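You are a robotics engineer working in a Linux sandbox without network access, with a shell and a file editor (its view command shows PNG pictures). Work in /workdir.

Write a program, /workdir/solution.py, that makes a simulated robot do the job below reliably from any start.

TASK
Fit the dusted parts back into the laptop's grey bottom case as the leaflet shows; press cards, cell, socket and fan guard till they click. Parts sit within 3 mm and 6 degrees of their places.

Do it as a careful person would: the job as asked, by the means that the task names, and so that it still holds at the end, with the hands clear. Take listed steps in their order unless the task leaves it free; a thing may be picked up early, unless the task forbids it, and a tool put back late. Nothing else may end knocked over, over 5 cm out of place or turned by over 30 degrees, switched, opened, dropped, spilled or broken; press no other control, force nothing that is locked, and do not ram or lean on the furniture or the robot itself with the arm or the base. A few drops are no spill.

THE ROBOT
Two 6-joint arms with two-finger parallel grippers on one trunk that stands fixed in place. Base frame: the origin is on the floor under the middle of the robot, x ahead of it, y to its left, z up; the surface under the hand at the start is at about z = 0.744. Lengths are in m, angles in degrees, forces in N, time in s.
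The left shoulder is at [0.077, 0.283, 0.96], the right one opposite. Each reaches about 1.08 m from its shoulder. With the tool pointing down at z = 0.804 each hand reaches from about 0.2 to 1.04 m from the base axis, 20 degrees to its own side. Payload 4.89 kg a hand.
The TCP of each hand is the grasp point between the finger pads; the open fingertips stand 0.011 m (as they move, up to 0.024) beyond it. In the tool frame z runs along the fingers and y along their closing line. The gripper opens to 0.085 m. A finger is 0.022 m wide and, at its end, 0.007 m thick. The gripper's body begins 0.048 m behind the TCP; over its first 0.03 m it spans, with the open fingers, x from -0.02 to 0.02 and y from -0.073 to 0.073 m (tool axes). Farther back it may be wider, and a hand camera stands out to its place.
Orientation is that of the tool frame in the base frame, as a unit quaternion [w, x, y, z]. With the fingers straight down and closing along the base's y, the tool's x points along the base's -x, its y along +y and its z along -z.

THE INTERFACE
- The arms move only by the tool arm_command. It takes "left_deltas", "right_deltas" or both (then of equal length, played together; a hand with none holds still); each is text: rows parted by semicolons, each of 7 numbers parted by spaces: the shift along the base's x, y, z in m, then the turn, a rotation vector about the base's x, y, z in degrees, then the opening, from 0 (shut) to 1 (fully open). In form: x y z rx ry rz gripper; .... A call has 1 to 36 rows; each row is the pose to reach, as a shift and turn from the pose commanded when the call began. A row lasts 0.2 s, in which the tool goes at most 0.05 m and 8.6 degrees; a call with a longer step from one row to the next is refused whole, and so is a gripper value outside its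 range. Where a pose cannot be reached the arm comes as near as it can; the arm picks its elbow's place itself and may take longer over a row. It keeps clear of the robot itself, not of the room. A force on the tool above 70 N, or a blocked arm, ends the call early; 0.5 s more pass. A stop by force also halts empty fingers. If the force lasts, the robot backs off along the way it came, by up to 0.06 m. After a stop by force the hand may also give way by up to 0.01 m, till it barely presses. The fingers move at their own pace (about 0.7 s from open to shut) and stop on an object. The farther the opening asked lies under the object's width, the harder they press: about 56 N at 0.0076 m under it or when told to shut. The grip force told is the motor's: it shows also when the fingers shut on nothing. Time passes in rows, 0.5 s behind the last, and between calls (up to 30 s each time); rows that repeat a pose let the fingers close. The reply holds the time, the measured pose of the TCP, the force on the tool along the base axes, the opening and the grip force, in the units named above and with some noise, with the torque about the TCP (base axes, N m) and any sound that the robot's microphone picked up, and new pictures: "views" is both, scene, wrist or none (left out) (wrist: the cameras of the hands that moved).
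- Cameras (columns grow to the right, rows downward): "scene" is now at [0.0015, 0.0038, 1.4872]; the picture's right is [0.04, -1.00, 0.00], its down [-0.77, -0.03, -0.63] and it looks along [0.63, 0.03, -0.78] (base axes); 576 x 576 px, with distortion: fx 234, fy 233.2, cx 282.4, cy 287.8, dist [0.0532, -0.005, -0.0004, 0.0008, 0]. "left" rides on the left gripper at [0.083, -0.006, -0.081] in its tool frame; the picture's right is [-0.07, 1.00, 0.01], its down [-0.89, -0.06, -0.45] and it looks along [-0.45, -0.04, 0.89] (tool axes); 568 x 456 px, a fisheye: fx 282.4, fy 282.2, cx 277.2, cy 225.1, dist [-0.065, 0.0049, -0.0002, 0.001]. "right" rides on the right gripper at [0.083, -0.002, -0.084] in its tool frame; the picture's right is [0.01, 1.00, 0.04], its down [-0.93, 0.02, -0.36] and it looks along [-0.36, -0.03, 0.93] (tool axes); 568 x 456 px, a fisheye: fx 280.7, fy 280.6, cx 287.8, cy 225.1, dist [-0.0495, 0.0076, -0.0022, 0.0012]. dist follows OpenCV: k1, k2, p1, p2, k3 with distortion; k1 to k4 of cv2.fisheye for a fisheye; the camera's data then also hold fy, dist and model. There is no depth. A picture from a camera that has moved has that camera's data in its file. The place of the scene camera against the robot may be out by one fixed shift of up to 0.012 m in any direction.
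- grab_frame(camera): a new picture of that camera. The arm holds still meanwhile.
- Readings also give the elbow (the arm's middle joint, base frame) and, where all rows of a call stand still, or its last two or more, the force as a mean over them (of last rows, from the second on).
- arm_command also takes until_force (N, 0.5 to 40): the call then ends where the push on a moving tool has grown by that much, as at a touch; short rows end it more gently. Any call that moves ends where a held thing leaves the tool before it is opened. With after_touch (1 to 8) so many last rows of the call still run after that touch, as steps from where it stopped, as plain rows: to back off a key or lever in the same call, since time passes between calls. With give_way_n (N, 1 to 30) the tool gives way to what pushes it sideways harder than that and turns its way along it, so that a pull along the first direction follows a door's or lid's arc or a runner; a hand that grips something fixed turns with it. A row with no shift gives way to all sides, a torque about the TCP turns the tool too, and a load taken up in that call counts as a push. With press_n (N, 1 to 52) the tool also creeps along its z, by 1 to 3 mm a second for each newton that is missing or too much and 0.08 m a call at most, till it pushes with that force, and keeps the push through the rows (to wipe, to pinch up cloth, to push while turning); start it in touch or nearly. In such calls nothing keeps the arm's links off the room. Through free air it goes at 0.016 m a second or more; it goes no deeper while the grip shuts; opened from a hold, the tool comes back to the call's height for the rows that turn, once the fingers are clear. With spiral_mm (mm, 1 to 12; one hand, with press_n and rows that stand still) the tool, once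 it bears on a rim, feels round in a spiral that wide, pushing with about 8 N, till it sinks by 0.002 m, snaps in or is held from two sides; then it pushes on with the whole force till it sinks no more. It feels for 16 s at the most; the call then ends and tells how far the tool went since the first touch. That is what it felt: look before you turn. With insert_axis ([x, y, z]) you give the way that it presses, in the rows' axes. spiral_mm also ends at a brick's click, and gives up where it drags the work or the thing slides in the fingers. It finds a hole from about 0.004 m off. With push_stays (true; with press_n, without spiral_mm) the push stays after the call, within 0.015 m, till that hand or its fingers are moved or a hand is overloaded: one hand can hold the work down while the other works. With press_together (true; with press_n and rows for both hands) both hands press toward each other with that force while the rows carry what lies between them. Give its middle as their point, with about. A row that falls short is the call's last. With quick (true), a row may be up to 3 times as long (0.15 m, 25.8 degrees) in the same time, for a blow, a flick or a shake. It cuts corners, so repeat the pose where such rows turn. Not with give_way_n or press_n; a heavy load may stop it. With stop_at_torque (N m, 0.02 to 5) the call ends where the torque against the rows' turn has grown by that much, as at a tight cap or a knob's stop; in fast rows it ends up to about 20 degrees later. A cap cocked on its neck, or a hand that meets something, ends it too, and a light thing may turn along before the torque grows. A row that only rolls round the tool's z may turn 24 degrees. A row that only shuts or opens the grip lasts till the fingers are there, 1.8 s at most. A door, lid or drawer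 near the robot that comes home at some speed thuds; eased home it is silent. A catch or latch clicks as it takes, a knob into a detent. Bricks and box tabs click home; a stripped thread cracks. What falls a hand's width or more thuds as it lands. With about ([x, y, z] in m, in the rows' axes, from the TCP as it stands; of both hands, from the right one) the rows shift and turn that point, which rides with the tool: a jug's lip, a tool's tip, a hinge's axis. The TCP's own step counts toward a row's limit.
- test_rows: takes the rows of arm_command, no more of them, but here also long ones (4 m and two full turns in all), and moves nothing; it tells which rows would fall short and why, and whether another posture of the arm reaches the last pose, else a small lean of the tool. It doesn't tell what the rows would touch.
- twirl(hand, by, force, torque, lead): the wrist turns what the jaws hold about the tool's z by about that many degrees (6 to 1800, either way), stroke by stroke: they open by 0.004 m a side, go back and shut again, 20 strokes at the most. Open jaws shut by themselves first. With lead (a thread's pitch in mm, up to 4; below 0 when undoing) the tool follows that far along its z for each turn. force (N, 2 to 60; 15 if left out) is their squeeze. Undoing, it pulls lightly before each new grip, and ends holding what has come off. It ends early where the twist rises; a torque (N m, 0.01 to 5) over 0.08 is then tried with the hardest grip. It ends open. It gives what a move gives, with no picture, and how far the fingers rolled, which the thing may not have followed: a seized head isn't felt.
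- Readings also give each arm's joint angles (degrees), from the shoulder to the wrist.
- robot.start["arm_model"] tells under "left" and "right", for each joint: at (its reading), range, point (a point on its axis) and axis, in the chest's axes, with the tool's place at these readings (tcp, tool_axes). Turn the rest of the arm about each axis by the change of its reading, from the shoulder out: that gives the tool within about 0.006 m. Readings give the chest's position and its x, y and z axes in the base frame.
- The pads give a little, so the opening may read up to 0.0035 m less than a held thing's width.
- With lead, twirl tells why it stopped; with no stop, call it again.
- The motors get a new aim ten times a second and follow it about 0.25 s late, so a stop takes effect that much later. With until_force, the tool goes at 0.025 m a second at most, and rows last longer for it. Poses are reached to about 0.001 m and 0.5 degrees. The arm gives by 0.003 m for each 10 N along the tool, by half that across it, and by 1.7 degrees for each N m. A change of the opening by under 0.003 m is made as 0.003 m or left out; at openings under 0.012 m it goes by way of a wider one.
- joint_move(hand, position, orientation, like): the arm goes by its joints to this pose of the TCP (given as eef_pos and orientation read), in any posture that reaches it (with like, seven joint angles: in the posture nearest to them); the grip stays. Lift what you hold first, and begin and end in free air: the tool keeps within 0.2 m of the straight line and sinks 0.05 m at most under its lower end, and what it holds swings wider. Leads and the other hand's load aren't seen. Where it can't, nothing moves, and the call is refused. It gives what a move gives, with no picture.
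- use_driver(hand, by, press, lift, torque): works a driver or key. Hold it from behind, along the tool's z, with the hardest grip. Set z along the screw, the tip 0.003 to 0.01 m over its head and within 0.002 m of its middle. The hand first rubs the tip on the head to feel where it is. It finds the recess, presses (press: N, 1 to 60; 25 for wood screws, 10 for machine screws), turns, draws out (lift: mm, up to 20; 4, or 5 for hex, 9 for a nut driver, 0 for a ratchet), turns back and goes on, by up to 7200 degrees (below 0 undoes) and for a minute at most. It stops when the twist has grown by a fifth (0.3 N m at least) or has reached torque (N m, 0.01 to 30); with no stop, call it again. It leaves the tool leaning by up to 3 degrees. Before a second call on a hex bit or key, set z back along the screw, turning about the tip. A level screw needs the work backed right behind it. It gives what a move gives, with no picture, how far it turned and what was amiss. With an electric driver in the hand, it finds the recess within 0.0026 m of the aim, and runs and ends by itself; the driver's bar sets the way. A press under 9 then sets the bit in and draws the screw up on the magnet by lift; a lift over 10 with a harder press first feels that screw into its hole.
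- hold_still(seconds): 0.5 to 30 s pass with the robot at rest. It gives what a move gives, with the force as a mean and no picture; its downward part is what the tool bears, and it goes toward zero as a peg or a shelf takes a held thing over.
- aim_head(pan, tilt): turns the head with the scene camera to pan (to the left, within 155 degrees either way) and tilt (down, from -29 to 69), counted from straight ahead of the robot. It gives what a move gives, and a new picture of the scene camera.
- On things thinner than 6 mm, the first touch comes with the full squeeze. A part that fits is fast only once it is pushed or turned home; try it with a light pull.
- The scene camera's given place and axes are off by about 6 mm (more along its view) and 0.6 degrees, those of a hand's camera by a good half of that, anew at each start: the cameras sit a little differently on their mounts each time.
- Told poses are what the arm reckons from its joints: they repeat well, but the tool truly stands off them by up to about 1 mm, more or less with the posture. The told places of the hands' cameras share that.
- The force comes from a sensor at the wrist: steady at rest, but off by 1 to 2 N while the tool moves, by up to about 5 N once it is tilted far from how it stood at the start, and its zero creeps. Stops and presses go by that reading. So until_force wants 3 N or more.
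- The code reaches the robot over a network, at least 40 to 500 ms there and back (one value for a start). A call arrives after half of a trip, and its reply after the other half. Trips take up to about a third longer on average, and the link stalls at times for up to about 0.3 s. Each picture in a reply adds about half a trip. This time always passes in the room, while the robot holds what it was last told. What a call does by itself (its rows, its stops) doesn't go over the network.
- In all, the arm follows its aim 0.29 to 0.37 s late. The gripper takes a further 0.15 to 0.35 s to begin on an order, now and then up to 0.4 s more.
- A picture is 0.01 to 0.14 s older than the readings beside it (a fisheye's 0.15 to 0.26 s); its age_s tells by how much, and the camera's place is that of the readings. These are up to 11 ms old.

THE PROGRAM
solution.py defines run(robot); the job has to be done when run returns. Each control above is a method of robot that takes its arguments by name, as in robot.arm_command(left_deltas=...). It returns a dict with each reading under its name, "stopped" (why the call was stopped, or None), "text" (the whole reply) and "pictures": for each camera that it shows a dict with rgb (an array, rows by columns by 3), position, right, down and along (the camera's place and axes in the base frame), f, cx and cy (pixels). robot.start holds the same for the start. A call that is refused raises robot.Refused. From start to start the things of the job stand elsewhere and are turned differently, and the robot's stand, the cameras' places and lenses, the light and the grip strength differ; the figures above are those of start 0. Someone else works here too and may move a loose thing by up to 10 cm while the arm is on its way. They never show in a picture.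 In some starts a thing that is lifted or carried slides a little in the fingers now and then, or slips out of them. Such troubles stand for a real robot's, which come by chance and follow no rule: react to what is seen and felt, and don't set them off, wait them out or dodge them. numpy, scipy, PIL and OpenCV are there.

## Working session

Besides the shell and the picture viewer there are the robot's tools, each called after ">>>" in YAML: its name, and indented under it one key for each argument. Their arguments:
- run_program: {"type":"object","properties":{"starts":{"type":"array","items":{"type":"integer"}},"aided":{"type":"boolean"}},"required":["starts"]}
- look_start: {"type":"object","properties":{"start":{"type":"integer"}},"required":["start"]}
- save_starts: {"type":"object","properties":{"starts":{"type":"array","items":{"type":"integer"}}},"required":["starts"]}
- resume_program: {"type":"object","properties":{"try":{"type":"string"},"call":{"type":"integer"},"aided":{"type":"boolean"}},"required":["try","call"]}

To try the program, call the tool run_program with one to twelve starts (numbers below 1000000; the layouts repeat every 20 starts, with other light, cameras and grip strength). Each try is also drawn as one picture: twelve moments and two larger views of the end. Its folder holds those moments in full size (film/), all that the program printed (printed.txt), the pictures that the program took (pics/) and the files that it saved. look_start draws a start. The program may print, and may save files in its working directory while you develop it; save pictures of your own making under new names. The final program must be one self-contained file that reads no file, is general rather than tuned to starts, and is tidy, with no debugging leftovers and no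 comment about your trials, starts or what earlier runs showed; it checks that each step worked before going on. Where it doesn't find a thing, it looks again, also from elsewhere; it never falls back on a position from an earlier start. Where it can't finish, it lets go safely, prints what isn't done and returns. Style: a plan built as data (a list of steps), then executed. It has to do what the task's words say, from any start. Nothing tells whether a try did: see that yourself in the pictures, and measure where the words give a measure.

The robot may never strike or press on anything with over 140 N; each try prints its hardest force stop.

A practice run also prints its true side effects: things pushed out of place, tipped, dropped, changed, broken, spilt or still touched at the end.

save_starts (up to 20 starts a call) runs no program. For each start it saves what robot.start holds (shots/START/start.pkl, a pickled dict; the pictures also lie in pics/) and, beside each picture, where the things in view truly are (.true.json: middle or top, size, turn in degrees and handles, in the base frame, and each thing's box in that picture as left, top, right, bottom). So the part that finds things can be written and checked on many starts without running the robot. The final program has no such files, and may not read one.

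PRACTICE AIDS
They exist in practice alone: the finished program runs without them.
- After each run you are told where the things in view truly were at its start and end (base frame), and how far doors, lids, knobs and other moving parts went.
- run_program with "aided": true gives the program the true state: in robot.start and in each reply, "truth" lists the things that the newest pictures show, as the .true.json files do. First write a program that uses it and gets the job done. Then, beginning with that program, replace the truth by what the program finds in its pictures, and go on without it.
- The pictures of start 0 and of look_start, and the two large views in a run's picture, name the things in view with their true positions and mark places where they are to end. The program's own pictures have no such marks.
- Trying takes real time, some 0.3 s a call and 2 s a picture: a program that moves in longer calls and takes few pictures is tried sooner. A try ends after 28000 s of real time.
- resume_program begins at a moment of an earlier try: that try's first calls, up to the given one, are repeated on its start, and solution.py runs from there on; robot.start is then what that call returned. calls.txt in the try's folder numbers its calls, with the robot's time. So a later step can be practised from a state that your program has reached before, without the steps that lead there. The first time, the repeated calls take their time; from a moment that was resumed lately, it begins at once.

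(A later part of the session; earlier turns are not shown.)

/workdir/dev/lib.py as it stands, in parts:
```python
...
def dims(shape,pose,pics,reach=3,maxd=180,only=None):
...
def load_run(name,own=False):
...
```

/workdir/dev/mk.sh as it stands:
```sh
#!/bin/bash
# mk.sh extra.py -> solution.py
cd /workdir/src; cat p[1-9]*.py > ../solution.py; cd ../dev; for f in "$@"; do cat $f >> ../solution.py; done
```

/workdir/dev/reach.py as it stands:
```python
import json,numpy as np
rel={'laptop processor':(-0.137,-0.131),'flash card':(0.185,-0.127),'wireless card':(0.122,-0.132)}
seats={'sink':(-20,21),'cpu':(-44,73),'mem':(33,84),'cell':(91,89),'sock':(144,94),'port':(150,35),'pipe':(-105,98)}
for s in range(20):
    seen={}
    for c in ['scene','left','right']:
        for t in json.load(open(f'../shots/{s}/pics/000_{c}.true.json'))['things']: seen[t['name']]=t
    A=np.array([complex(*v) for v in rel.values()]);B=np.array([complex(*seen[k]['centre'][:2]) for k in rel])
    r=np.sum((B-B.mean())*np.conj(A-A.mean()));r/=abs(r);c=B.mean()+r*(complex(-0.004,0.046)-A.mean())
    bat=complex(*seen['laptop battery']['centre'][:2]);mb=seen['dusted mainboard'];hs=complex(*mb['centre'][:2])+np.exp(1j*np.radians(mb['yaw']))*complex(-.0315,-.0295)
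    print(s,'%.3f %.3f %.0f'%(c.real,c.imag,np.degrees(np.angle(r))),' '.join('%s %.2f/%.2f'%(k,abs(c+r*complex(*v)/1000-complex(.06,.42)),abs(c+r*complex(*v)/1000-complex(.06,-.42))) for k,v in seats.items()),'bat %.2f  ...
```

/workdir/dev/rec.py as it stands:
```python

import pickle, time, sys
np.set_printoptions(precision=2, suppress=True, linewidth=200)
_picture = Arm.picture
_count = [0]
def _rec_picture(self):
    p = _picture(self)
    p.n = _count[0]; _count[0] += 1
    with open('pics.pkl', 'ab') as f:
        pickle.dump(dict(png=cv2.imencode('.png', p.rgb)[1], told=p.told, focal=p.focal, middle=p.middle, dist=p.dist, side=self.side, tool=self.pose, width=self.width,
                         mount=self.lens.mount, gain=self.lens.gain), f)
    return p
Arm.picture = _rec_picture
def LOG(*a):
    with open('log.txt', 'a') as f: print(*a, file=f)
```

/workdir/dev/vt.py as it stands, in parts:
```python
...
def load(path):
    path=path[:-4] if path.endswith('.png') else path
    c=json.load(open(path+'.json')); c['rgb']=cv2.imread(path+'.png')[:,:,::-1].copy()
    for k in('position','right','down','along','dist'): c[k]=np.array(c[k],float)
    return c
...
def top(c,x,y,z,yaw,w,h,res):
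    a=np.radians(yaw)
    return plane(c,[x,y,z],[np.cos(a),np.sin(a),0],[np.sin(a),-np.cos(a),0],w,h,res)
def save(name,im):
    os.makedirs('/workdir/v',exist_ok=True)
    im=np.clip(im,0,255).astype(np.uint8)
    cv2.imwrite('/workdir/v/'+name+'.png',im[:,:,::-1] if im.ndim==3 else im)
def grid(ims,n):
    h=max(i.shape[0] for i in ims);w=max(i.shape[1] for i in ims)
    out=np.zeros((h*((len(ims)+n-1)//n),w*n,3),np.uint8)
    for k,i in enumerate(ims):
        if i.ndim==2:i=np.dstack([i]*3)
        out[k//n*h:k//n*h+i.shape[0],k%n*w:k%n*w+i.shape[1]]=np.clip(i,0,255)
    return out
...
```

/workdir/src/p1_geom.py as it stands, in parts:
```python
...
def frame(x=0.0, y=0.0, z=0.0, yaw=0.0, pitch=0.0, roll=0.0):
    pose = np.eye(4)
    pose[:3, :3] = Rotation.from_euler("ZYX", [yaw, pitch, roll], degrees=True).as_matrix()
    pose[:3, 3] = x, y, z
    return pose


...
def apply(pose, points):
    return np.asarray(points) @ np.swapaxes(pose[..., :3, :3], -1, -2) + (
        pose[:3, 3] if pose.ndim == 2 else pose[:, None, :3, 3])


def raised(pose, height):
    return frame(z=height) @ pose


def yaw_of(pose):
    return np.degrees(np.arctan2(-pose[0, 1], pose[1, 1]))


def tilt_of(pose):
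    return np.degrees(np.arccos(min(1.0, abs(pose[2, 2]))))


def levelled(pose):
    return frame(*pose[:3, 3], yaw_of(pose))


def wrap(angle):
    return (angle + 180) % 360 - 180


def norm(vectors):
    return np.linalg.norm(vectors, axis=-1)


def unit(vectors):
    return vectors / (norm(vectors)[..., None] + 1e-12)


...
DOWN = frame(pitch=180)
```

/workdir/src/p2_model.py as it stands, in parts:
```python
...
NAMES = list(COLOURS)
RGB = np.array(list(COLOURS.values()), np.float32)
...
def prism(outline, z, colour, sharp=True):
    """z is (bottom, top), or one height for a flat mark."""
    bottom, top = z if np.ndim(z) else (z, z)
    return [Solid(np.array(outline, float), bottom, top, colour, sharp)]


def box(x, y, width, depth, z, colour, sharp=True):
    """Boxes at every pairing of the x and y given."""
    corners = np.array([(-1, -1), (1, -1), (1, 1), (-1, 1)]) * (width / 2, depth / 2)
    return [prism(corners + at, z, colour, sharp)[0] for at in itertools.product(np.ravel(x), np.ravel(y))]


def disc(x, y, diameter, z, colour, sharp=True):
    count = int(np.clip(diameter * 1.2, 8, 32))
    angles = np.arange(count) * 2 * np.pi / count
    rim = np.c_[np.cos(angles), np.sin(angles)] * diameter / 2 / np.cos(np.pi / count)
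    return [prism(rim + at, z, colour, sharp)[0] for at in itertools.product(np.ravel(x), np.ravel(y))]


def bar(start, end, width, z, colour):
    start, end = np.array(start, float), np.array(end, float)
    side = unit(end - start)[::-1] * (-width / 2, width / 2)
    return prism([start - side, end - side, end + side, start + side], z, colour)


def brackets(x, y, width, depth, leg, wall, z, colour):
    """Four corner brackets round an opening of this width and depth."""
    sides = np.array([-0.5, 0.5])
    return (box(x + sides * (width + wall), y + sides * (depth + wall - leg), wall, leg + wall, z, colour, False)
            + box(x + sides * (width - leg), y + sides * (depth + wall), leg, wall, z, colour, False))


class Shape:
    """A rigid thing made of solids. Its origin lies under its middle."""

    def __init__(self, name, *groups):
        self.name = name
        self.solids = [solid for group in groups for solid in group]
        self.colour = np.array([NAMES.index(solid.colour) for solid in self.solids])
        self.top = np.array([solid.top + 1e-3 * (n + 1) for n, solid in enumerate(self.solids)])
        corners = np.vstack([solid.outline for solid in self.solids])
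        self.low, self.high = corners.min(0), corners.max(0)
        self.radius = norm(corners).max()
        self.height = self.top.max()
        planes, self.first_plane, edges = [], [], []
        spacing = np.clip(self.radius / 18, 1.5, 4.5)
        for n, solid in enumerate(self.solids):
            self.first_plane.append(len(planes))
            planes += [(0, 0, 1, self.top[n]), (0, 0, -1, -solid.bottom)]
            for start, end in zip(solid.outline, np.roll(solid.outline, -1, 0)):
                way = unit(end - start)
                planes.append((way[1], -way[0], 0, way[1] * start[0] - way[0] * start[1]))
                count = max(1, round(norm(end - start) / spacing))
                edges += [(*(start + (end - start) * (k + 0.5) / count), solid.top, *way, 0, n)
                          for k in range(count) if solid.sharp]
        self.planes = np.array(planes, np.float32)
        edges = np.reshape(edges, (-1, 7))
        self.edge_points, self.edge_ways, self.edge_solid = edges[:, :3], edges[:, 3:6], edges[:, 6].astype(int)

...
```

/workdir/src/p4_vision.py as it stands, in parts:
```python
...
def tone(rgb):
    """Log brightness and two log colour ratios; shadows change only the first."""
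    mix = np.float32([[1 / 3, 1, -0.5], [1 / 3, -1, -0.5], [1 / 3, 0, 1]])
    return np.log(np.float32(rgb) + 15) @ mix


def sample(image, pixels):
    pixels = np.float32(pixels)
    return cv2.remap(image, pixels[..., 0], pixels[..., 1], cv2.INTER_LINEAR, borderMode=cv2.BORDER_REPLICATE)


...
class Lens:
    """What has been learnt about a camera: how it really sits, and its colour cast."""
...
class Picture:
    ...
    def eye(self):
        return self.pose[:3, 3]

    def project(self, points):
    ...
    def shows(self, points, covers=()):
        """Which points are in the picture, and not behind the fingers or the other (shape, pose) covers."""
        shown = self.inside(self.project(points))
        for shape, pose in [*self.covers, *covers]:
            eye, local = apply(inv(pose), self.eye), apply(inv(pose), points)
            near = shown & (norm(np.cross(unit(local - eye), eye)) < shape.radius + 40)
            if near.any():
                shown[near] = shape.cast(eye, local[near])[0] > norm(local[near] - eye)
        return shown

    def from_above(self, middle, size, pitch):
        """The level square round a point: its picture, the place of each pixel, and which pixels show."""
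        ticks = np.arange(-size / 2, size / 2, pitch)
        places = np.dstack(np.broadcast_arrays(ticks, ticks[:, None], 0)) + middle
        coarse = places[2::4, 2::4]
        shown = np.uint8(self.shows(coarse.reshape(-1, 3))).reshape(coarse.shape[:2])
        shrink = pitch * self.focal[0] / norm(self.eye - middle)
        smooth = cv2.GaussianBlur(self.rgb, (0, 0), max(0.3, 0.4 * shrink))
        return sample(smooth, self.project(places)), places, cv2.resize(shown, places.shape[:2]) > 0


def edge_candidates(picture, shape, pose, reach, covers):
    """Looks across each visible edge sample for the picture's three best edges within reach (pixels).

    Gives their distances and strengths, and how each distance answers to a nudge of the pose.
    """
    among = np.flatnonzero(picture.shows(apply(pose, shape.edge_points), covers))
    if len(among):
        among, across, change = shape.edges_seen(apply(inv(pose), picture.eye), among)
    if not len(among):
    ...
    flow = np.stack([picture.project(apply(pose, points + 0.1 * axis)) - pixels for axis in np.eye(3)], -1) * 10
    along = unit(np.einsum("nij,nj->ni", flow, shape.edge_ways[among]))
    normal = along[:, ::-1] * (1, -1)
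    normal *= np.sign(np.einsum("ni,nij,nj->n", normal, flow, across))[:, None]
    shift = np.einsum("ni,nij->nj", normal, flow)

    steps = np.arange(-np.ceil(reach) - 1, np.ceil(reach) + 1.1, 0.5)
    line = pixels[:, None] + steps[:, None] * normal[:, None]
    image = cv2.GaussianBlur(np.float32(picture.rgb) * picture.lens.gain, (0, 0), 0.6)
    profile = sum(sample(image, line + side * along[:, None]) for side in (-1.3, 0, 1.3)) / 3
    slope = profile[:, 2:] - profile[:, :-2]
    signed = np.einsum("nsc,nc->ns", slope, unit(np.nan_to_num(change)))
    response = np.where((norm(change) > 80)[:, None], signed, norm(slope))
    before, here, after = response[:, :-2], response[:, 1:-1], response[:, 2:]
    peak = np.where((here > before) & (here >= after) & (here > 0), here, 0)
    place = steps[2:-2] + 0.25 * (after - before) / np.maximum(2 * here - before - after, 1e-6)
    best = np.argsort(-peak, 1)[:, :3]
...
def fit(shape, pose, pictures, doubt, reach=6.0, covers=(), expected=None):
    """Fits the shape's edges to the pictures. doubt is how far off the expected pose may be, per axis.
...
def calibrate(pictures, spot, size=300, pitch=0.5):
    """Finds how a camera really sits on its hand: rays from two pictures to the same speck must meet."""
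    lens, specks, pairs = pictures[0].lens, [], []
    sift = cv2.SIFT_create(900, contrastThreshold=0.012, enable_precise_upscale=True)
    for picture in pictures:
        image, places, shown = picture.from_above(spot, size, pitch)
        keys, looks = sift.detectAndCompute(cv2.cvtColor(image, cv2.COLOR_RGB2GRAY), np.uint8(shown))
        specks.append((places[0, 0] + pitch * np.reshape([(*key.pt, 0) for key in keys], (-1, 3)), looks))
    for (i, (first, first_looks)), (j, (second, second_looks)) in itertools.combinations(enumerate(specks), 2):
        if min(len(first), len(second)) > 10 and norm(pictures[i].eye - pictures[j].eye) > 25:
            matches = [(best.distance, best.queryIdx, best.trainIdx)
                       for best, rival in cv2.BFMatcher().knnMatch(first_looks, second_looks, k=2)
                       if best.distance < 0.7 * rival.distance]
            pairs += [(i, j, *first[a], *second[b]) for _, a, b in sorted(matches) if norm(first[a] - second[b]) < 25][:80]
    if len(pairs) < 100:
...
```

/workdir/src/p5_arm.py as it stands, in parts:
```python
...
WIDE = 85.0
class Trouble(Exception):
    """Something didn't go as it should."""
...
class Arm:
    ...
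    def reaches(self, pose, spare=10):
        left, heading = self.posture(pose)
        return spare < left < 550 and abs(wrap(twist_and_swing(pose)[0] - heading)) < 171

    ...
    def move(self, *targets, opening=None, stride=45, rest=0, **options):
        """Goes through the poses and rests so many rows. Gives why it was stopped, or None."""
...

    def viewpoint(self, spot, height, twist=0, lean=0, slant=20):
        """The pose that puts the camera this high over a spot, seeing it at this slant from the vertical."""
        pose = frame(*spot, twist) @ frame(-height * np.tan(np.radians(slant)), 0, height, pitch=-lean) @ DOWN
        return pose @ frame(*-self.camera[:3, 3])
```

View /workdir/v/a.png

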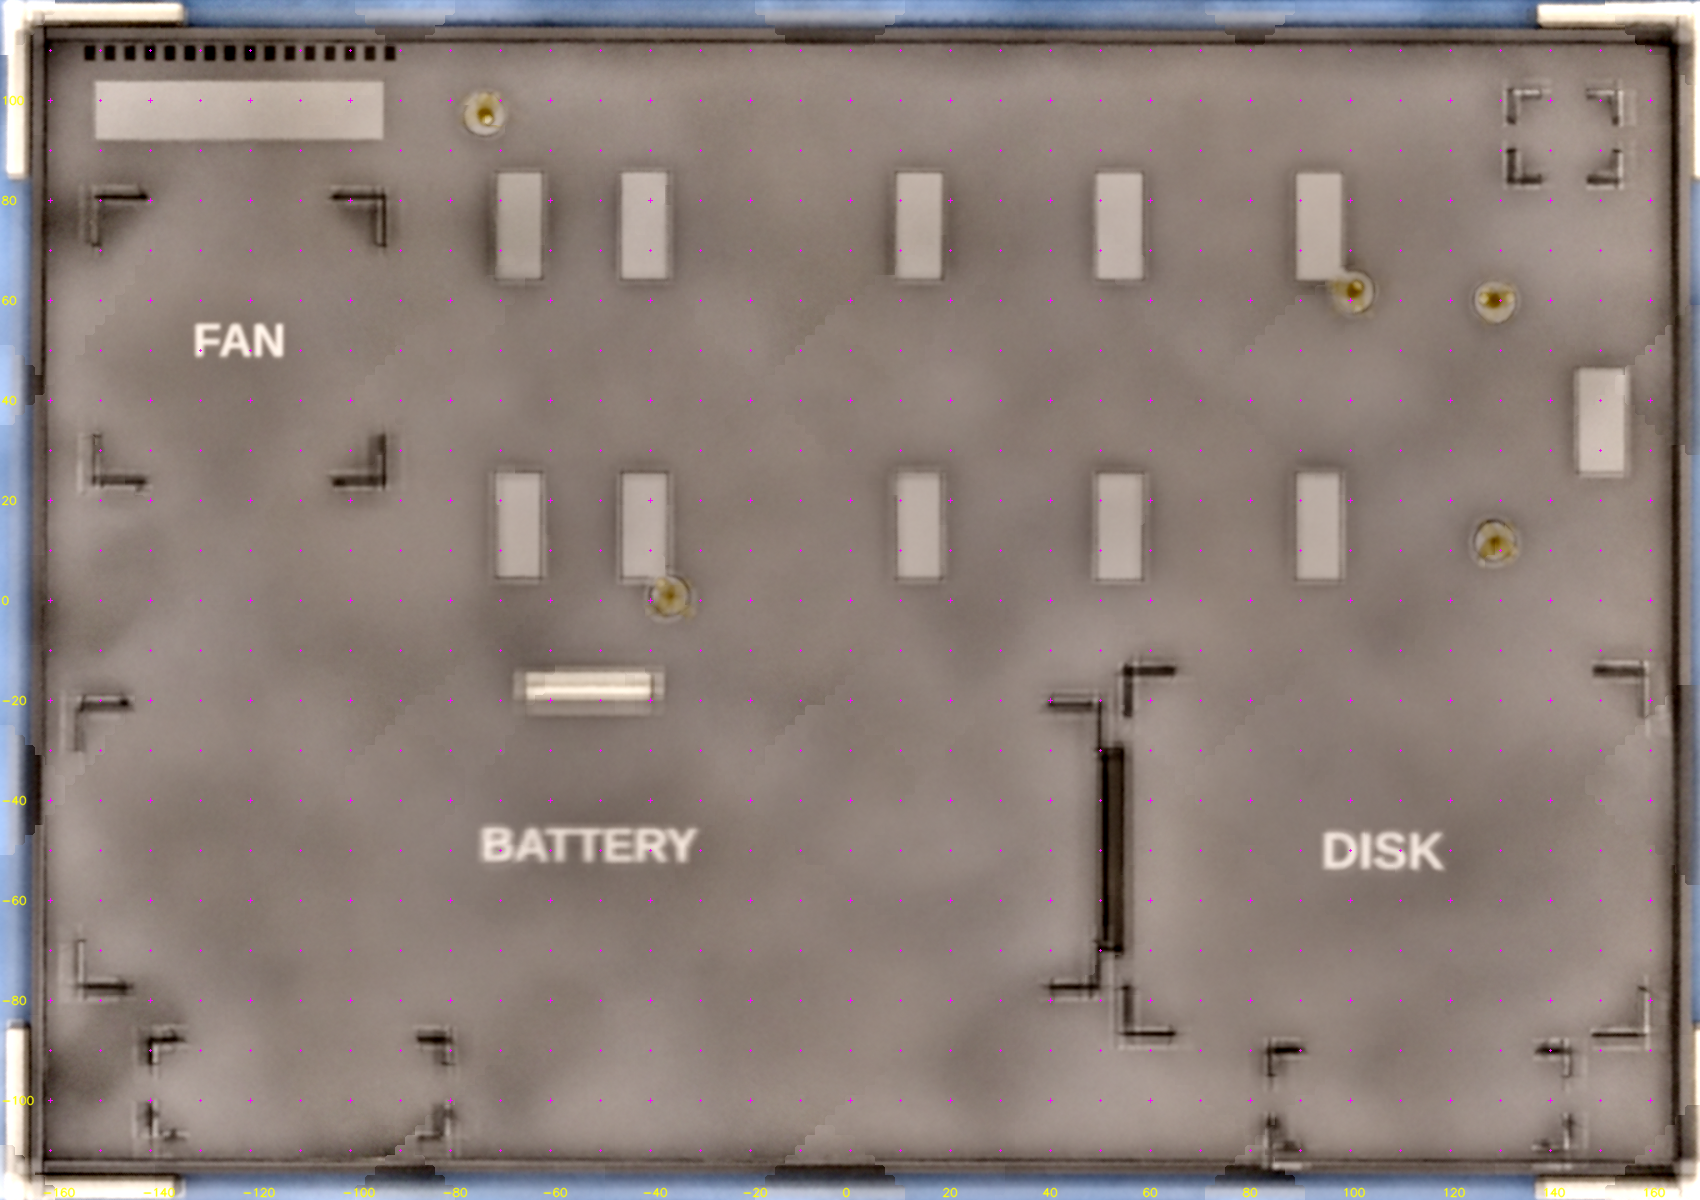

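```bash
cd /workdir/dev; cat > t3.py <<'E'
from lib import *
P=load_run('010')[2:50];L=P[0].lens;L.mount=pickle.load(open('m11.pkl','rb'))
pose=levelled(pickle.load(open('c11.pkl','rb')))
S=Shape('c',box(0, 0, 326, 224, (-4.8, 0), "grey", False),box((-66, -41, 14, 54, 94), (75, 15), 9.8, 21.8, (0, 2), "light"), box(150, 36, 9.8, 21.8, (0, 2), "light"),
    box(-122, 98, 57.7, 11.7, (0, 1), "light"),
    disc(-73, 97, 8.8, (0, 2), "light"), disc(101, 63, 8.8, (0, 2), "light"), disc(-35.8, 1.1, 8.8, (0, 2), "light"),
    disc(129, (12, 60), 8.8, (0, 2), "light"),box(-52, -17.5, 26, 5, (0, 4), "white"), box(52, -50, 5, 42, (0, 3), "black"),box(np.arange(-152,-90,4),109.5,2,3,0,'black'))
pose,s,n=fit(S,pose,P,[5,5,3,.3,.3,3],4);print(pose[:3,3],yaw_of(pose),tilt_of(pose),s)
pickle.dump(pose,open('c11b.pkl','wb'))
dims(S,pose,P,reach=3,maxd=150,only=[1,4,9,11,12,13,14,15,16,17,18,19,20,28,35])
def patch(x,y,z,w,h,res=.15,grad=True):
    xs=np.arange(-w/2,w/2+1e-6,res);xs-=xs.mean();ys=np.arange(-h/2,h/2+1e-6,res);ys-=ys.mean()
    X=apply(pose,np.dstack(np.broadcast_arrays(xs+x,ys[:,None]+y,z)).reshape(-1,3)).reshape(len(ys),len(xs),3)
    return [np.log(np.float32(sample(p.rgb,p.project(X))).mean(2)+10) for p in P if norm(p.eye-X[len(ys)//2,len(xs)//2])<150 and p.shows(X[::len(ys)-1,::len(xs)-1].reshape(-1,3)).all()]
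def focus(x,y,w,h,zs):
    sc=[]
    for z in zs:
        G=[g-cv2.GaussianBlur(g,(0,0),6) for g in patch(x,y,z,w,h)];sc.append((np.mean([g/g.std() for g in G],0)**2).mean())
    return round(zs[np.argmax(sc)],2),round(float(max(sc)),2),len(G)
print('text',[focus(x,y,24,10,np.arange(-2,2,.1)) for x,y in((-122,52),(-52,-49),(107,-50))])
ims=[]
for name,x,y,w,h in(('fan',-122,52.5,54,54),('bat',-52,-49,200,54),('disk',107,-50,100,70),('spl',-110,-97,56,16),('spr',114,-99.5,56,16),('sock',143,93,18,14)):
    out=[]
    for z in(1,3,5):
        T={}
        for sx,sy in itertools.product((-1,1),(-1,1)):
            G=patch(x+sx*(w/2-2),y+sy*(h/2-2),z,14,14)
            T[sx,sy]=np.float32(np.mean([np.hypot(*np.gradient(g))**.7 for g in G],0)[::sy,::sx]).copy()
        if z==3:ims+=[cv2.resize(t/t.max()*255,None,fx=2,fy=2) for t in T.values()]
        def sh(a,b):
            r=cv2.matchTemplate(a,b[14:-14,14:-14],cv2.TM_CCOEFF_NORMED);return (np.array(cv2.minMaxLoc(r)[3])-14)*.15/2
        out.append([x+sh(T[1,1],T[-1,1])[0],x+sh(T[1,-1],T[-1,-1])[0],y+sh(T[1,1],T[1,-1])[1],y+sh(T[-1,1],T[-1,-1])[1]])
    print(name,*np.array(out))
# wall sections
for ax,c,o in((0,-164,20),(0,164,-30),(1,-113,0),(1,113,20)):
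    us=np.arange(-8,8,.085);zs=np.arange(11,-5,-.085);acc=0
    for p in P:
        X=np.zeros((len(zs),len(us),3));X[...,ax]=c+us;X[...,2]=zs[:,None];X[...,1-ax]=o
        W=apply(pose,X.reshape(-1,3))
        if norm(p.eye-W[0])>170 or not p.shows(W[::500]).all():continue
        g=np.mean([np.log(np.float32(sample(p.rgb,p.project((W+pose[:3,1-ax]*d).reshape(X.shape)))).mean(2)+10) for d in range(-8,9,2)],0);acc=acc+np.hypot(*np.gradient(g))**.6
    ims.append((acc/acc.max())**2*255)
save('a',grid(ims,8))
E
python t3.py | cut -c1-150 | sed 's/| d.*//'
```

```text
[695.31 -66.01 758.8 ] -88.18836057648609 0.08434019686932501 0.6783112209489699
   1 light  box  c  -66.00   74.99  size   9.77  21.77  z  0.00  2.05 
   4 light  box  c  -41.04   15.06  size   9.74  21.62  z  0.00  1.98 
   9 light  box  c   93.97   75.01  size   9.73  21.71  z  0.00  1.98 
  11 light  box  c  149.93   36.05  size   9.79  21.70  z  0.00  2.12 
  12 light  box  c -121.98   97.96  size  57.67  11.70  z  0.00  1.16 
  13 light  disc c  -73.00   97.06  size   8.90   8.93  z  0.00  2.22 
  14 light  disc c  100.96   62.05  size   8.72   8.87  z  0.00  2.14 
  15 light  disc c  -35.97    1.05  size   8.93   8.88  z  0.00  2.11 
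  16 light  disc c  128.98   12.13  size   8.89   8.91  z  0.00  2.50 
  17 light  disc c  128.96   60.00  size   8.88   8.89  z  0.00  2.19 
  18 white  box  c  -51.94  -17.46  size  26.08   5.04  z  0.00  3.93 
  19 black  box  c   52.54  -49.86  size   4.81  41.96  z  0.00  3.88 
  20 black  box  c -152.03  109.44  size   2.21   2.93  z  0.00  0.04 
  28 black  box  c -120.00  109.48  size   2.26   2.98  z  0.00  0.13 
  35 black  box  c  -91.98  109.49  size   2.25   2.95  z  0.00  0.15 
text [(np.float64(0.4), 0.91, 12), (np.float64(0.4), 0.9, 10), (np.float64(0.4), 0.9, 12)]
fan [-122.75 -122.75   52.42   52.35] [-121.85 -121.92   51.67   52.2 ] [-122.   -122.     52.05   52.05]
bat [-52.15 -53.05 -48.85 -48.92] [-52.   -52.   -49.08 -49.08] [-51.85 -52.38 -48.85 -48.92]
disk [106.85 106.62 -50.52 -50.23] [106.92 107.45 -50.3  -50.08] [107.08 107.   -49.92 -49.92]
spl [-110.   -110.    -96.78  -96.92] [-110.15 -110.15  -96.62  -96.62] [-109.92 -109.85  -96.92  -96.92]
spr [113.92 113.92 -98.6  -98.75] [113.85 113.85 -99.12 -99.12] [114.  114.  -98.9 -98.9]
sock [142.62 142.7   92.92  93.  ] [142.78 142.78  93.22  92.7 ] [142.93 142.93  93.08  93.08]
```

View /workdir/v/a.png

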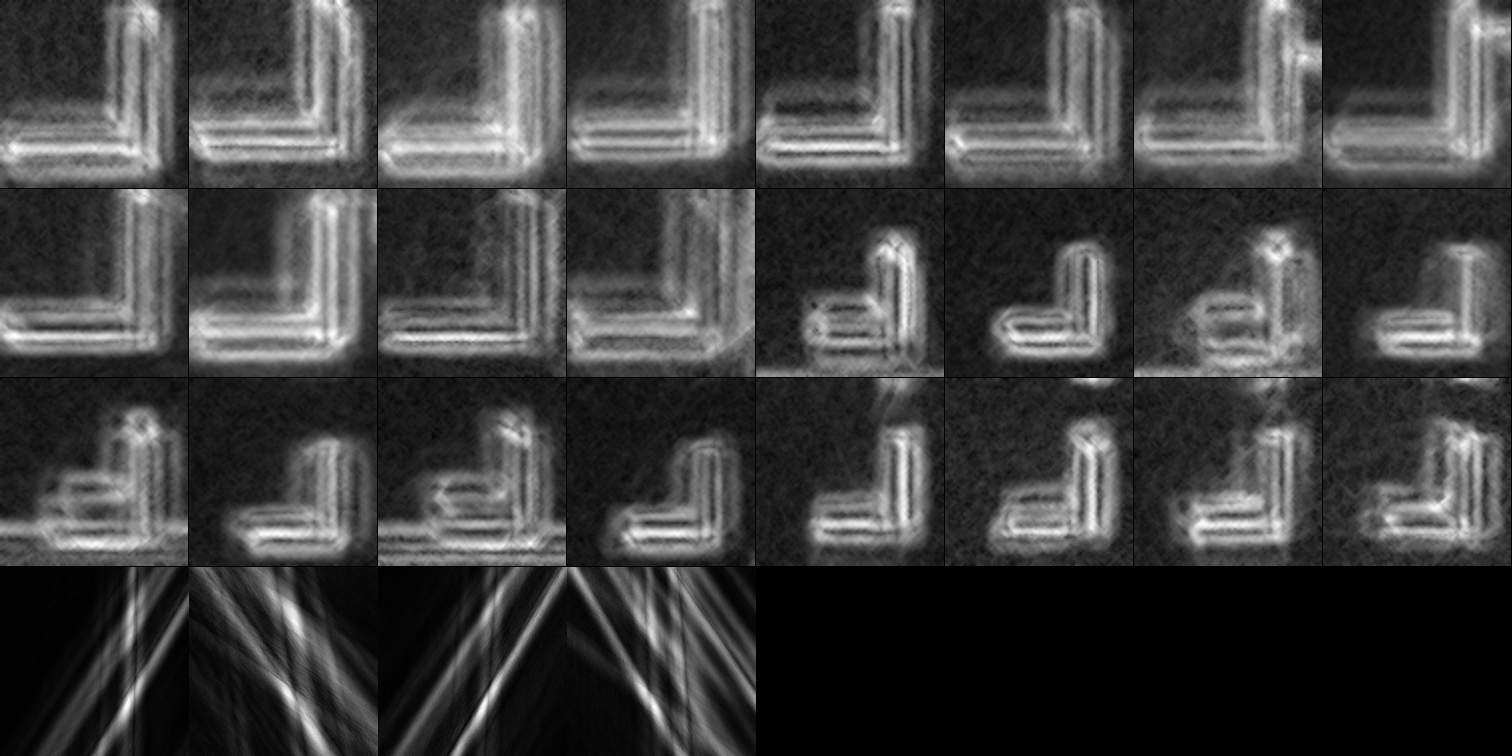

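```bash
cd /workdir/src; cat > p3_parts.py <<'E'
def pins(places, z):
    return [solid for x, y in places for solid in disc(x, y, 8.9, (0, z), "light") + disc(x, y, 3, (z, 8), "gold", False)]


def eyelets(places):
    return [solid for x, y in places for solid in disc(x, y, 9, 1.6, "gold") + disc(x, y, 4.3, 1.6, "any")]


def card_slot(x, y, width, depth):
    return (box(x, y, width - 4.4, depth - 6.3, (1.6, 3.6), "dark")
            + box(x, y - depth / 2 - 2.3, width - 10, 4, (1.6, 4.2), "white")
            + brackets(x, y, width, depth, 5, (1.6, 6.2), "white"))


TRAY = Shape("tray", box(0, -42, 850, 340, 0, "tray"), box(0, 0, 330, 228, 0, "grey"))
CASE = Shape(
    "case", box(0, 0, 326, 224, (-4.5, 0), "grey", False),
    box((-164, 164), 0, 2, 228, (-4.5, 9), "grey"), box(0, (-113, 113), 330, 2, (-4.5, 9), "grey"),
    box((-68, -43, 12, 52, 92), (15, 75), 9.8, 21.8, (0, 2), "light"), box(148, 36, 9.8, 21.8, (0, 2), "light"),
    box(-124, 98, 57.7, 11.7, (0, 1.1), "light"), box(range(-154, -92, 4), 109.5, 2.2, 3, 0.1, "black"),
    pins([(-75, 97), (99, 62), (-38, 1), (127, 12), (127, 60)], 2.1),
    box(-54, -17.5, 26, 5, (0, 4), "white"), box(50.5, -50, 5, 42, (0, 4), "black"))
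MAINBOARD = Shape(
    "mainboard", box(0, 0, 190, 110, (0, 1.6), "green"), eyelets([(-87, 47), (87, 12), (-50, -49)]),
    box(-55, 22, 35.9, 35.9, (1.6, 3.6), "white"), brackets(-55, 22, 35, 35, 7.5, (1.6, 7), "white"),
    disc(-55, (-4, 48), 6.7, (1.6, 7.6), "gold"), disc(-55, (-4, 48), 3, (7.6, 15), "steel", False),
    card_slot(22, 32, 68, 30), card_slot(22, -24, 68, 30), card_slot(-72, -32, 30, 27), card_slot(79, -24, 22, 42),
    disc(79, 37, 23, (1.6, 3.2), "dark"), brackets(79, 37, 20, 20, 4.5, (1.6, 6), "dark"),
    box(-32, -30, 18, 26, (1.6, 10), "dark", False), box(np.linspace(-40.4, -23.6, 7), -30, 1.2, 26, (10, 12.4), "steel"))
PROCESSOR = Shape("processor", box(0, 0, 35, 35, (0, 3), "green"), box(0, 0, 14.8, 10.9, (3, 3.8), "steel"),
                  prism([(-17, -17), (-10.2, -17), (-17, -10.2)], 3.1, "yellow"))
MEMORY = Shape("memory card", box(0, 0, 68, 30, (0, 2), "blue"), box(0, -13.45, 63, 3, 2, "gold"),
               box((-24, -9, 9, 24), 2, 11.3, 13.3, (2, 2.4), "black"))
WIRELESS = Shape("wireless card", box(0, 0, 30, 27, (0, 2), "red"), box(0, -12, 26, 3, 2, "gold"),
                 box(0, 2, 22, 17, (2, 3), "steel"))
FLASH = Shape("flash card", box(0, 0, 22, 42, (0, 2), "black"), box(0, -19.4, 18, 3, 2, "gold"),
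              box(0, 8, 15, 17, (2, 3), "white"))
CELL = Shape("cell", disc(0, 0, 19.6, (0, 3), "steel"), disc(0, 0, 2, 3, "dark", False))
SOCKET = Shape("socket", box(-6, 0, 6, 13.9, (0, 12), "yellow"), box(3, 0, 12, 14, (0, 12), "steel"))
PORTS = Shape("port board", box(0, 0, 36, 62, (0, 1.6), "green"), eyelets([(-10, -24), (-10, 24)]),
              box(9, (-11, 11), 16.9, 13.9, (1.6, 9.1), "steel"))
SPEAKER = Shape("speaker", box(0, 0, 55.5, 15.5, (0, 10), "black"), box(0, 0, 30.1, 11.1, (10, 10.5), "grey"),
                disc((-22, 22), 0, 6.6, (10, 10.5), "blue"))
GUARD = Shape("fan guard", box(0, 0, 58, 58, (4, 5), "steel"), disc(0, 0, 33.3, 5, "any"))
FAN = Shape("fan", box(0, 0, 54, 54, (0, 9.5), "dark"), disc(0, 0, 47.5, 9.5, "black"),
            disc(0, 0, 18.3, 9.5, "grey"), disc(0, 0, 13.7, 9.5, "light"))
BATTERY = Shape("battery", box(0, 0, 199.6, 53.6, (0, 11.5), "black"), box(-48, -2, 80.2, 36.2, 12.2, "white"),
                box(0, 24.9, 24.1, 4.6, 12.2, "light"))
DISK = Shape("disk", box(2.5, 0, 95, 69.8, (0, 7), "light"), box(-47.5, 0, 5, 69.8, (0, 7), "dark"),
             box(28.2, -19.9, 8, 8, 7, "dark"), box(0, 0, 3.7, 25.8, (7, 18.8), "blue"))
PIPE_BENDS = [(-62.6, 25), (-1.5, 25), (8, 19.5), (16.3, 3.3), (25.5, -1), (56.3, -1)]
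PIPE = Shape("heat pipe", box(-34.3, 25, 57.7, 13.9, (0, 10.4), "any", False),
             box(46.4, -1, 12.1, 61.8, (8.8, 9.8), "steel"), disc(46.4, (-27, 25), 4.5, 9.8, "any"),
             box(46.4, -1, 29.9, 29.9, (8.8, 10.4), "copper"),
             *[bar(start, end, 8, (10.4, 12.5), "copper") for start, end in zip(PIPE_BENDS, PIPE_BENDS[1:])])


E
python - <<'E'
s=open('p2_model.py').read()
a=s.index('def brackets');b=s.index('class Shape')
s=s[:a]+'''def brackets(x, y, width, depth, leg, z, colour, wall=2.0):
    """Four corner brackets round a part of this width and depth."""
    width, depth, sides = width + 0.8, depth + 0.8, np.array([-0.5, 0.5])
    return (box(x + sides * (width + wall), y + sides * (depth + wall - leg), wall, leg + wall, z, colour, False)
            + box(x + sides * (width - leg), y + sides * (depth + wall), leg, wall, z, colour, False))


'''+s[b:]
s=s.replace("        self.height = self.top.max()\n","        self.height = self.top.max()\n        self.extent = np.hypot(self.radius, max(self.height, *(-solid.bottom for solid in self.solids)))\n")
open('p2_model.py','w').write(s)
s=open('p4_vision.py').read()
s=s.replace('shape.radius + 40','shape.extent')
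a=s.index('    def from_above');b=s.index('def edge_candidates')
s=s[:a]+'''    def smoothed(self, blur):
        return cv2.GaussianBlur(np.float32(self.rgb), (0, 0), blur) * self.lens.gain

    def flattened(self, places):
        """The picture as it falls on a grid of places, and which of them show."""
        coarse = places[2::4, 2::4]
        shown = np.uint8(self.shows(coarse.reshape(-1, 3))).reshape(coarse.shape[:2])
        shrink = norm(places[0, 1] - places[0, 0]) * self.focal[0] / (self.eye[2] - places[0, 0, 2])
        image = sample(self.smoothed(max(0.3, 0.3 * shrink)), self.project(places))
        return image, cv2.resize(shown, places.shape[1::-1]) > 0


def level_grid(pose, size, pitch):
    x, y = (np.arange(-side / 2, side / 2, pitch) for side in np.broadcast_to(size, 2))
    return apply(pose, np.dstack(np.broadcast_arrays(x, y[:, None], 0)))


def likeness(tones, colour):
    """From 0 to 1: how well tones go with the colours of these numbers, allowing for shade and gloss."""
    wanted = tone(RGB)[colour]
    hue, seen = wanted[..., 1:], tones[..., 1:]
    fullness = np.clip(np.sum(seen * hue, -1) / (np.sum(hue * hue, -1) + 1e-6), 0.6, 1.4)
    hue_error = norm(seen - fullness[..., None] * hue) / (0.14 + 0.1 * norm(hue))
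    light_error = np.maximum(abs(tones[..., 0] - wanted[..., 0]) - 0.2, 0) / 0.4
    return np.exp(-0.5 * (hue_error ** 2 + light_error ** 2))


class Overview:
    """A view from straight above, stitched from pictures, in which to search for shapes."""

    def __init__(self, pictures, pose, size, pitch):
        self.pictures, self.pose, self.pitch = pictures, pose, pitch
        self.places = level_grid(pose, size, pitch)
        total, weights = 0, 1e-30
        for picture in pictures:
            image, shown = picture.flattened(self.places)
            weight = (shown * unit(picture.eye - self.places)[..., 2] ** 40)[..., None]
            total, weights = total + weight * image, weights + weight
        shown = cv2.erode(np.uint8(weights > 1e-25), np.ones((3, 3)))
        self.image = np.float32(total / weights)
        tones = tone(self.image)
        self.colours = [None] + [np.float32(likeness(tones, colour) * shown) for colour in range(1, len(NAMES))]
        slopes = cv2.Scharr(tones, -1, 1, 0, scale=1 / 16) + 1j * cv2.Scharr(tones, -1, 0, 1, scale=1 / 16)
        grain = shown * np.sum(slopes ** 2, 2) / (np.sum(abs(slopes) ** 2, 2) + 0.15 ** 2)
        self.edges = []
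        for heading in np.arange(12) * np.pi / 12:
            match = np.float32(np.maximum(-(grain * np.exp(-2j * heading)).real, 0) ** 2)
            self.edges.append((match + 2 * cv2.dilate(match, np.ones((3, 3)))) / 3)

    def search(self, shape, count=4):
        """The likeliest level poses of the shape, as (score, pose), the best first."""
        points, colours = shape.patches
        rim, ways = shape.edge_points[shape.outline], shape.edge_ways[shape.outline]
        margin = int(shape.radius / self.pitch) + 2
        stride = max(1, int(shape.radius / self.pitch / 10 + 0.5) // 2 * 2 and 2)
        rows, columns = self.places.shape[:2]
        colour_maps = {colour: np.pad(self.colours[colour], margin) / len(points) for colour in set(colours)}
        edge_maps = [np.pad(edges, margin) / len(rim) for edges in self.edges]
        found = []
        for yaw in np.linspace(0, 360, 4 * max(6, round(margin * 0.5)), endpoint=False):
            headings = np.round((np.degrees(np.arctan2(ways[:, 1], ways[:, 0])) + yaw) / 15).astype(int) % 12
            maps = [colour_maps[colour] for colour in colours] + [edge_maps[heading] for heading in headings]
            shifts = np.round(apply(frame(yaw=yaw), np.vstack([points, rim])) / self.pitch).astype(int) + margin
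            score = np.zeros(self.places[::stride, ::stride].shape[:2], np.float32)
            for layer, (x, y, _) in zip(maps, shifts):
                score += layer[y:y + rows:stride, x:x + columns:stride]
            for _ in range(count):
                _, best, _, (column, row) = cv2.minMaxLoc(score)
                found.append((best / 2, self.places[row * stride, column * stride], yaw))
                cv2.circle(score, (column, row), margin // stride // 2, 0, -1)
        chosen = []
        for score, place, yaw in sorted(found, key=lambda entry: -entry[0]):
            if all(norm(place - other) > shape.radius / 2 or abs(wrap((yaw - turn) * shape.folds)) > 50 * shape.folds
                   for _, other, turn in chosen) and len(chosen) < count:
                chosen.append((score, place, yaw))
        face = np.median(points[:, 2])
        return [(score, raised(frame(*place, yaw + yaw_of(self.pose)), -face)) for score, place, yaw in chosen]


'''+s[b:]
s=s.replace("stride = max(1, int(shape.radius / self.pitch / 10 + 0.5) // 2 * 2 and 2)","stride = 1 if margin < 16 else 2")
s=s.replace("cv2.GaussianBlur(np.float32(picture.rgb) * picture.lens.gain, (0, 0), 0.6)","picture.smoothed(0.6)")
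s=s.replace('''        image, places, shown = picture.from_above(spot, size, pitch)
        keys, looks = sift.detectAndCompute(cv2.cvtColor(image, cv2.COLOR_RGB2GRAY), np.uint8(shown))''','''        image, shown = picture.flattened(places)
        keys, looks = sift.detectAndCompute(np.uint8(np.sqrt(np.clip(image.mean(2), 0, 255) * 255)), np.uint8(shown))''')
s=s.replace("    sift = cv2","    places = level_grid(frame(*spot), size, pitch)\n    sift = cv2")
open('p4_vision.py','w').write(s)
s=open('p2_model.py').read()
s=s.replace('''Its origin lies under its middle."""

    def __init__(self, name, *groups):
        self.name = name''','''Its origin lies under its middle; folds is its symmetry in turning."""

    def __init__(self, name, *groups, folds=1):
        self.name, self.folds = name, folds''')
open('p2_model.py','w').write(s)
s=open('p3_parts.py').read()
s=s.replace('3, "dark", False))','3, "dark", False), folds=24)').replace('(10, 10.5), "blue"))','(10, 10.5), "blue"), folds=2)').replace('5, "any"))\nFAN','5, "any"), folds=4)\nFAN').replace('9.5, "light"))','9.5, "light"), folds=4)')
open('p3_parts.py','w').write(s)
E
cd ../dev; cat > t3.py <<'E'
from lib import *
import subprocess
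ref=[[float(v) for v in l.split()[1:4]] for l in subprocess.check_output(['python','reach.py'],text=True).splitlines()]
ims=[]
for s in range(20):
    st=pickle.load(open(f'../shots/{s}/start.pkl','rb'));p=Picture(st['pictures']['scene'],Lens())
    t=time.time();O=Overview([p],frame(800,0,752,-90),(1500,800),6)
    r=O.search(TRAY,3)
    print(s,ref[s],[('%.2f'%a,np.int32(b[:2,3]-np.array(ref[s][:2])*1000),int(yaw_of(b))) for a,b in r[:2]],'%.1f'%(time.time()-t));ims.append(O.image[::-1])
save('a',grid(ims,5))
P=load_run('010')[2:50];L=P[0].lens;L.mount=pickle.load(open('m11.pkl','rb'));pose=pickle.load(open('c11b.pkl','rb'))@frame(2)
dims(CASE,pose,P,reach=4,maxd=150,only=[1,2,3,4])
E
python t3.py | cut -c1-150
```

```text
0 [0.815, 0.069, -87.0] [('0.75', array([-19,   9], dtype=int32), -87), ('0.69', array([-103,   -3], dtype=int32), 94)] 0.9
1 [0.754, -0.053, -92.0] [('0.71', array([-6, 10], dtype=int32), -92), ('0.64', array([-90,  10], dtype=int32), 87)] 0.9
2 [0.852, 0.036, -90.0] [('0.67', array([-8,  6], dtype=int32), -89), ('0.60', array([-92,   5], dtype=int32), 90)] 0.9
3 [0.825, -0.196, -93.0] [('0.69', array([-5, 10], dtype=int32), -94), ('0.62', array([-89,  10], dtype=int32), 85)] 0.9
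4 [0.789, 0.03, -88.0] [('0.75', array([-17,   0], dtype=int32), -87), ('0.66', array([-101,    0], dtype=int32), 92)] 0.9
5 [0.885, -0.048, -86.0] [('0.65', array([-17,   6], dtype=int32), -85), ('0.58', array([-101,   -6], dtype=int32), 94)] 0.8
6 [0.863, -0.017, -83.0] [('0.75', array([-19,   0], dtype=int32), -83), ('0.66', array([-103,  -13], dtype=int32), 96)] 0.8
7 [0.853, -0.022, -92.0] [('0.66', array([-9,  4], dtype=int32), -92), ('0.58', array([-93,   3], dtype=int32), 90)] 0.9
8 [0.793, -0.097, -94.0] [('0.69', array([-9, -5], dtype=int32), -94), ('0.60', array([-93,   6], dtype=int32), 85)] 0.9
9 [0.777, 0.045, -89.0] [('0.70', array([ -5, -15], dtype=int32), -87), ('0.62', array([-89, -15], dtype=int32), 92)] 0.8
10 [0.789, -0.074, -89.0] [('0.73', array([-5, -4], dtype=int32), -89), ('0.68', array([-89,  -4], dtype=int32), 90)] 0.8
11 [0.701, -0.056, -88.0] [('0.69', array([-13, -10], dtype=int32), -87), ('0.64', array([-97, -22], dtype=int32), 92)] 0.8
12 [0.783, 0.087, -84.0] [('0.68', array([-23,   2], dtype=int32), -85), ('0.60', array([-107,   -9], dtype=int32), 94)] 0.8
13 [0.706, -0.125, -89.0] [('0.74', array([-6, -1], dtype=int32), -89), ('0.66', array([-90,  -1], dtype=int32), 90)] 0.8
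14 [0.803, 0.077, -89.0] [('0.72', array([-31,   1], dtype=int32), -87), ('0.66', array([-115,    0], dtype=int32), 92)] 0.8
15 [0.814, 0.069, -84.0] [('0.69', array([-18, -15], dtype=int32), -83), ('0.63', array([-102,  -27], dtype=int32), 96)] 0.9
16 [0.813, 0.013, -83.0] [('0.72', array([-29,  -7], dtype=int32), -83), ('0.63', array([-113,  -19], dtype=int32), 96)] 0.8
17 [0.819, -0.006, -91.0] [('0.67', array([ 13, -11], dtype=int32), -92), ('0.60', array([-71, -12], dtype=int32), 87)] 0.8
18 [0.818, -0.1, -93.0] [('0.73', array([-22, -14], dtype=int32), -89), ('0.66', array([-106,  -14], dtype=int32), 90)] 0.8
19 [0.806, -0.079, -97.0] [('0.68', array([-10, -23], dtype=int32), -96), ('0.63', array([-94, -11], dtype=int32), 83)] 0.8
   1 grey   box  c -163.99    0.00  size   1.96 228.00  z -4.50  7.07 | d [ 0.01  0.   -0.04  0.    0.   -1.93] n 557 ag 0.52/0.00
   2 grey   box  c  163.91   -0.00  size   2.03 228.00  z -4.50  7.29 | d [-0.09 -0.    0.03  0.    0.   -1.71] n 584 ag 0.48/0.00
   3 grey   box  c   -0.33 -112.86  size 332.19   1.99  z -4.50  7.09 | d [-0.33  0.14  2.19 -0.01  0.   -1.91] n 790 ag 0.60/0.00
   4 grey   box  c   -0.46  112.96  size 328.52   1.89  z -4.50 10.24 | d [-0.46 -0.04 -1.48 -0.11  0.    1.24] n 795 ag 0.53/0.00
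```

View /workdir/v/a.png

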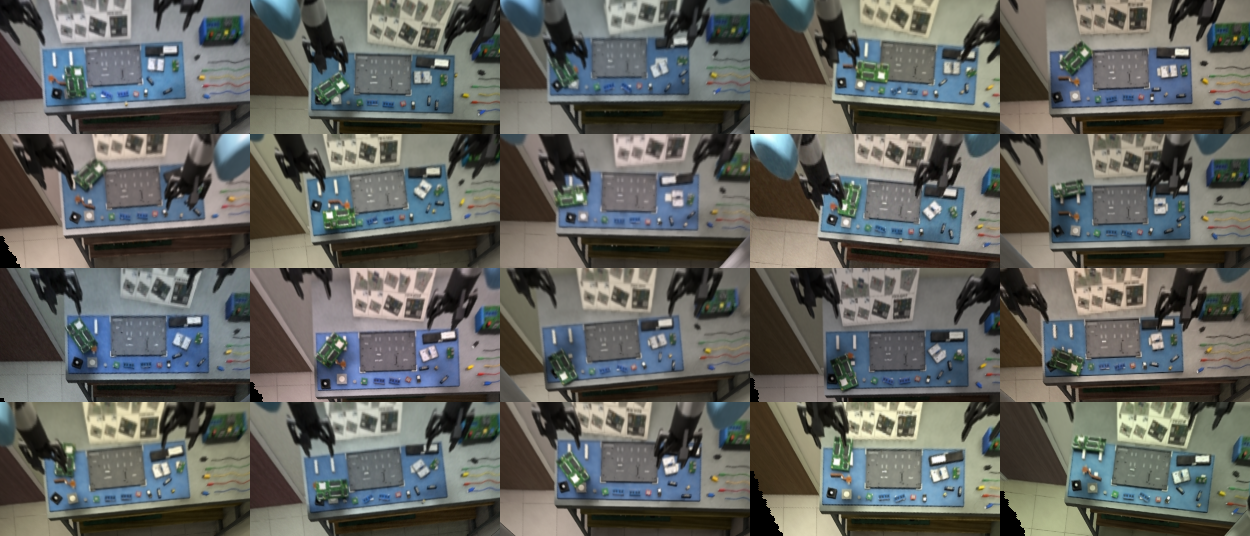

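```bash
cd /workdir/src; python - <<'E'
s=open('p3_parts.py').read()
s=s.replace('''box((-164, 164), 0, 2, 228, (-4.5, 9), "grey"), box(0, (-113, 113), 330, 2, (-4.5, 9), "grey"),''','''box((-164, 164), 0, 2, 228, (-4.5, 7.1), "grey"), box(0, -113, 330, 2, (-4.5, 7.1), "grey"),
    box(0, 113, 330, 2, (-4.5, 10), "grey"),''')
open('p3_parts.py','w').write(s)
s=open('p5_arm.py').read()
a=s.index('    def viewpoint')
s=s[:a]+'''    def viewpoint(self, spot, height, twist, lean=0, slant=10):
        """A pose with the camera this high over a spot, leant back toward the shoulder if it is too far."""
        ahead = height * np.tan(np.radians(slant))
        bearing = np.degrees(np.arctan2(*(spot - self.base)[1::-1]))
        for back, turn in itertools.product(range(0, 45, 3), (0, 20, -20)):
            pose = (frame(*spot, bearing, -back) @ frame(yaw=twist + turn - bearing)
                    @ frame(-ahead, 0, height, pitch=-lean) @ DOWN @ frame(*-self.camera[:3, 3]))
            pose = raised(pose, max(0, spot[2] + 55 - pose[2, 3]))
            if self.reaches(pose, 15):
                return pose
        raise Trouble(f"the {self.side} camera can't get there")

    def look(self, *viewpoint, **options):
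        self.move(self.viewpoint(*viewpoint, **options), opening=WIDE, rest=4)
        return self.picture()

    def park(self):
        self.move(frame(*self.base + (390, np.sign(self.base[1]) * 130, 40)) @ DOWN)


'''
open('p5_arm.py','w').write(s)
E
cd ../dev; cat > ex8.py <<'E'
def run(robot):
    arms = [Arm(robot, 'left'), Arm(robot, 'right')]
    tray = Overview([Picture(robot.start['pictures']['scene'], Lens())], frame(800,0,752,-90),(1500,800),6).search(TRAY)[0][1]
    pickle.dump(dict(tray=tray,truth=robot.start.get('truth')),open('info.pkl','wb'))
    arms[1].park()
    for A,s in zip(arms,(-1,1)):
        tw=yaw_of(tray)+90
        for x,y in ((80,50),(80,-150),(330,-150),(330,50)): A.look(apply(tray,[s*x,y,0]),230,tw,slant=5)
        for twist,lean,x,y in ((40,22,250,0),(120,-8,230,-70),(120,22,290,-40),(40,-8,290,-80),(-40,22,220,-70),(-120,-8,290,-40),(-120,22,230,-40),(-40,-8,250,0)):
            A.look(apply(tray,[s*x,y,10]),150,tw+twist,lean,slant=10+lean)
        for twist,x,y in((0,-40,40),(-130,-40,30),(-90,-70,40),(90,-70,40)): A.look(apply(tray,[x,y,0]),140,tw+twist)
        A.park()
E
./mk.sh rec.py ex8.py
```

```text
(no output)
```

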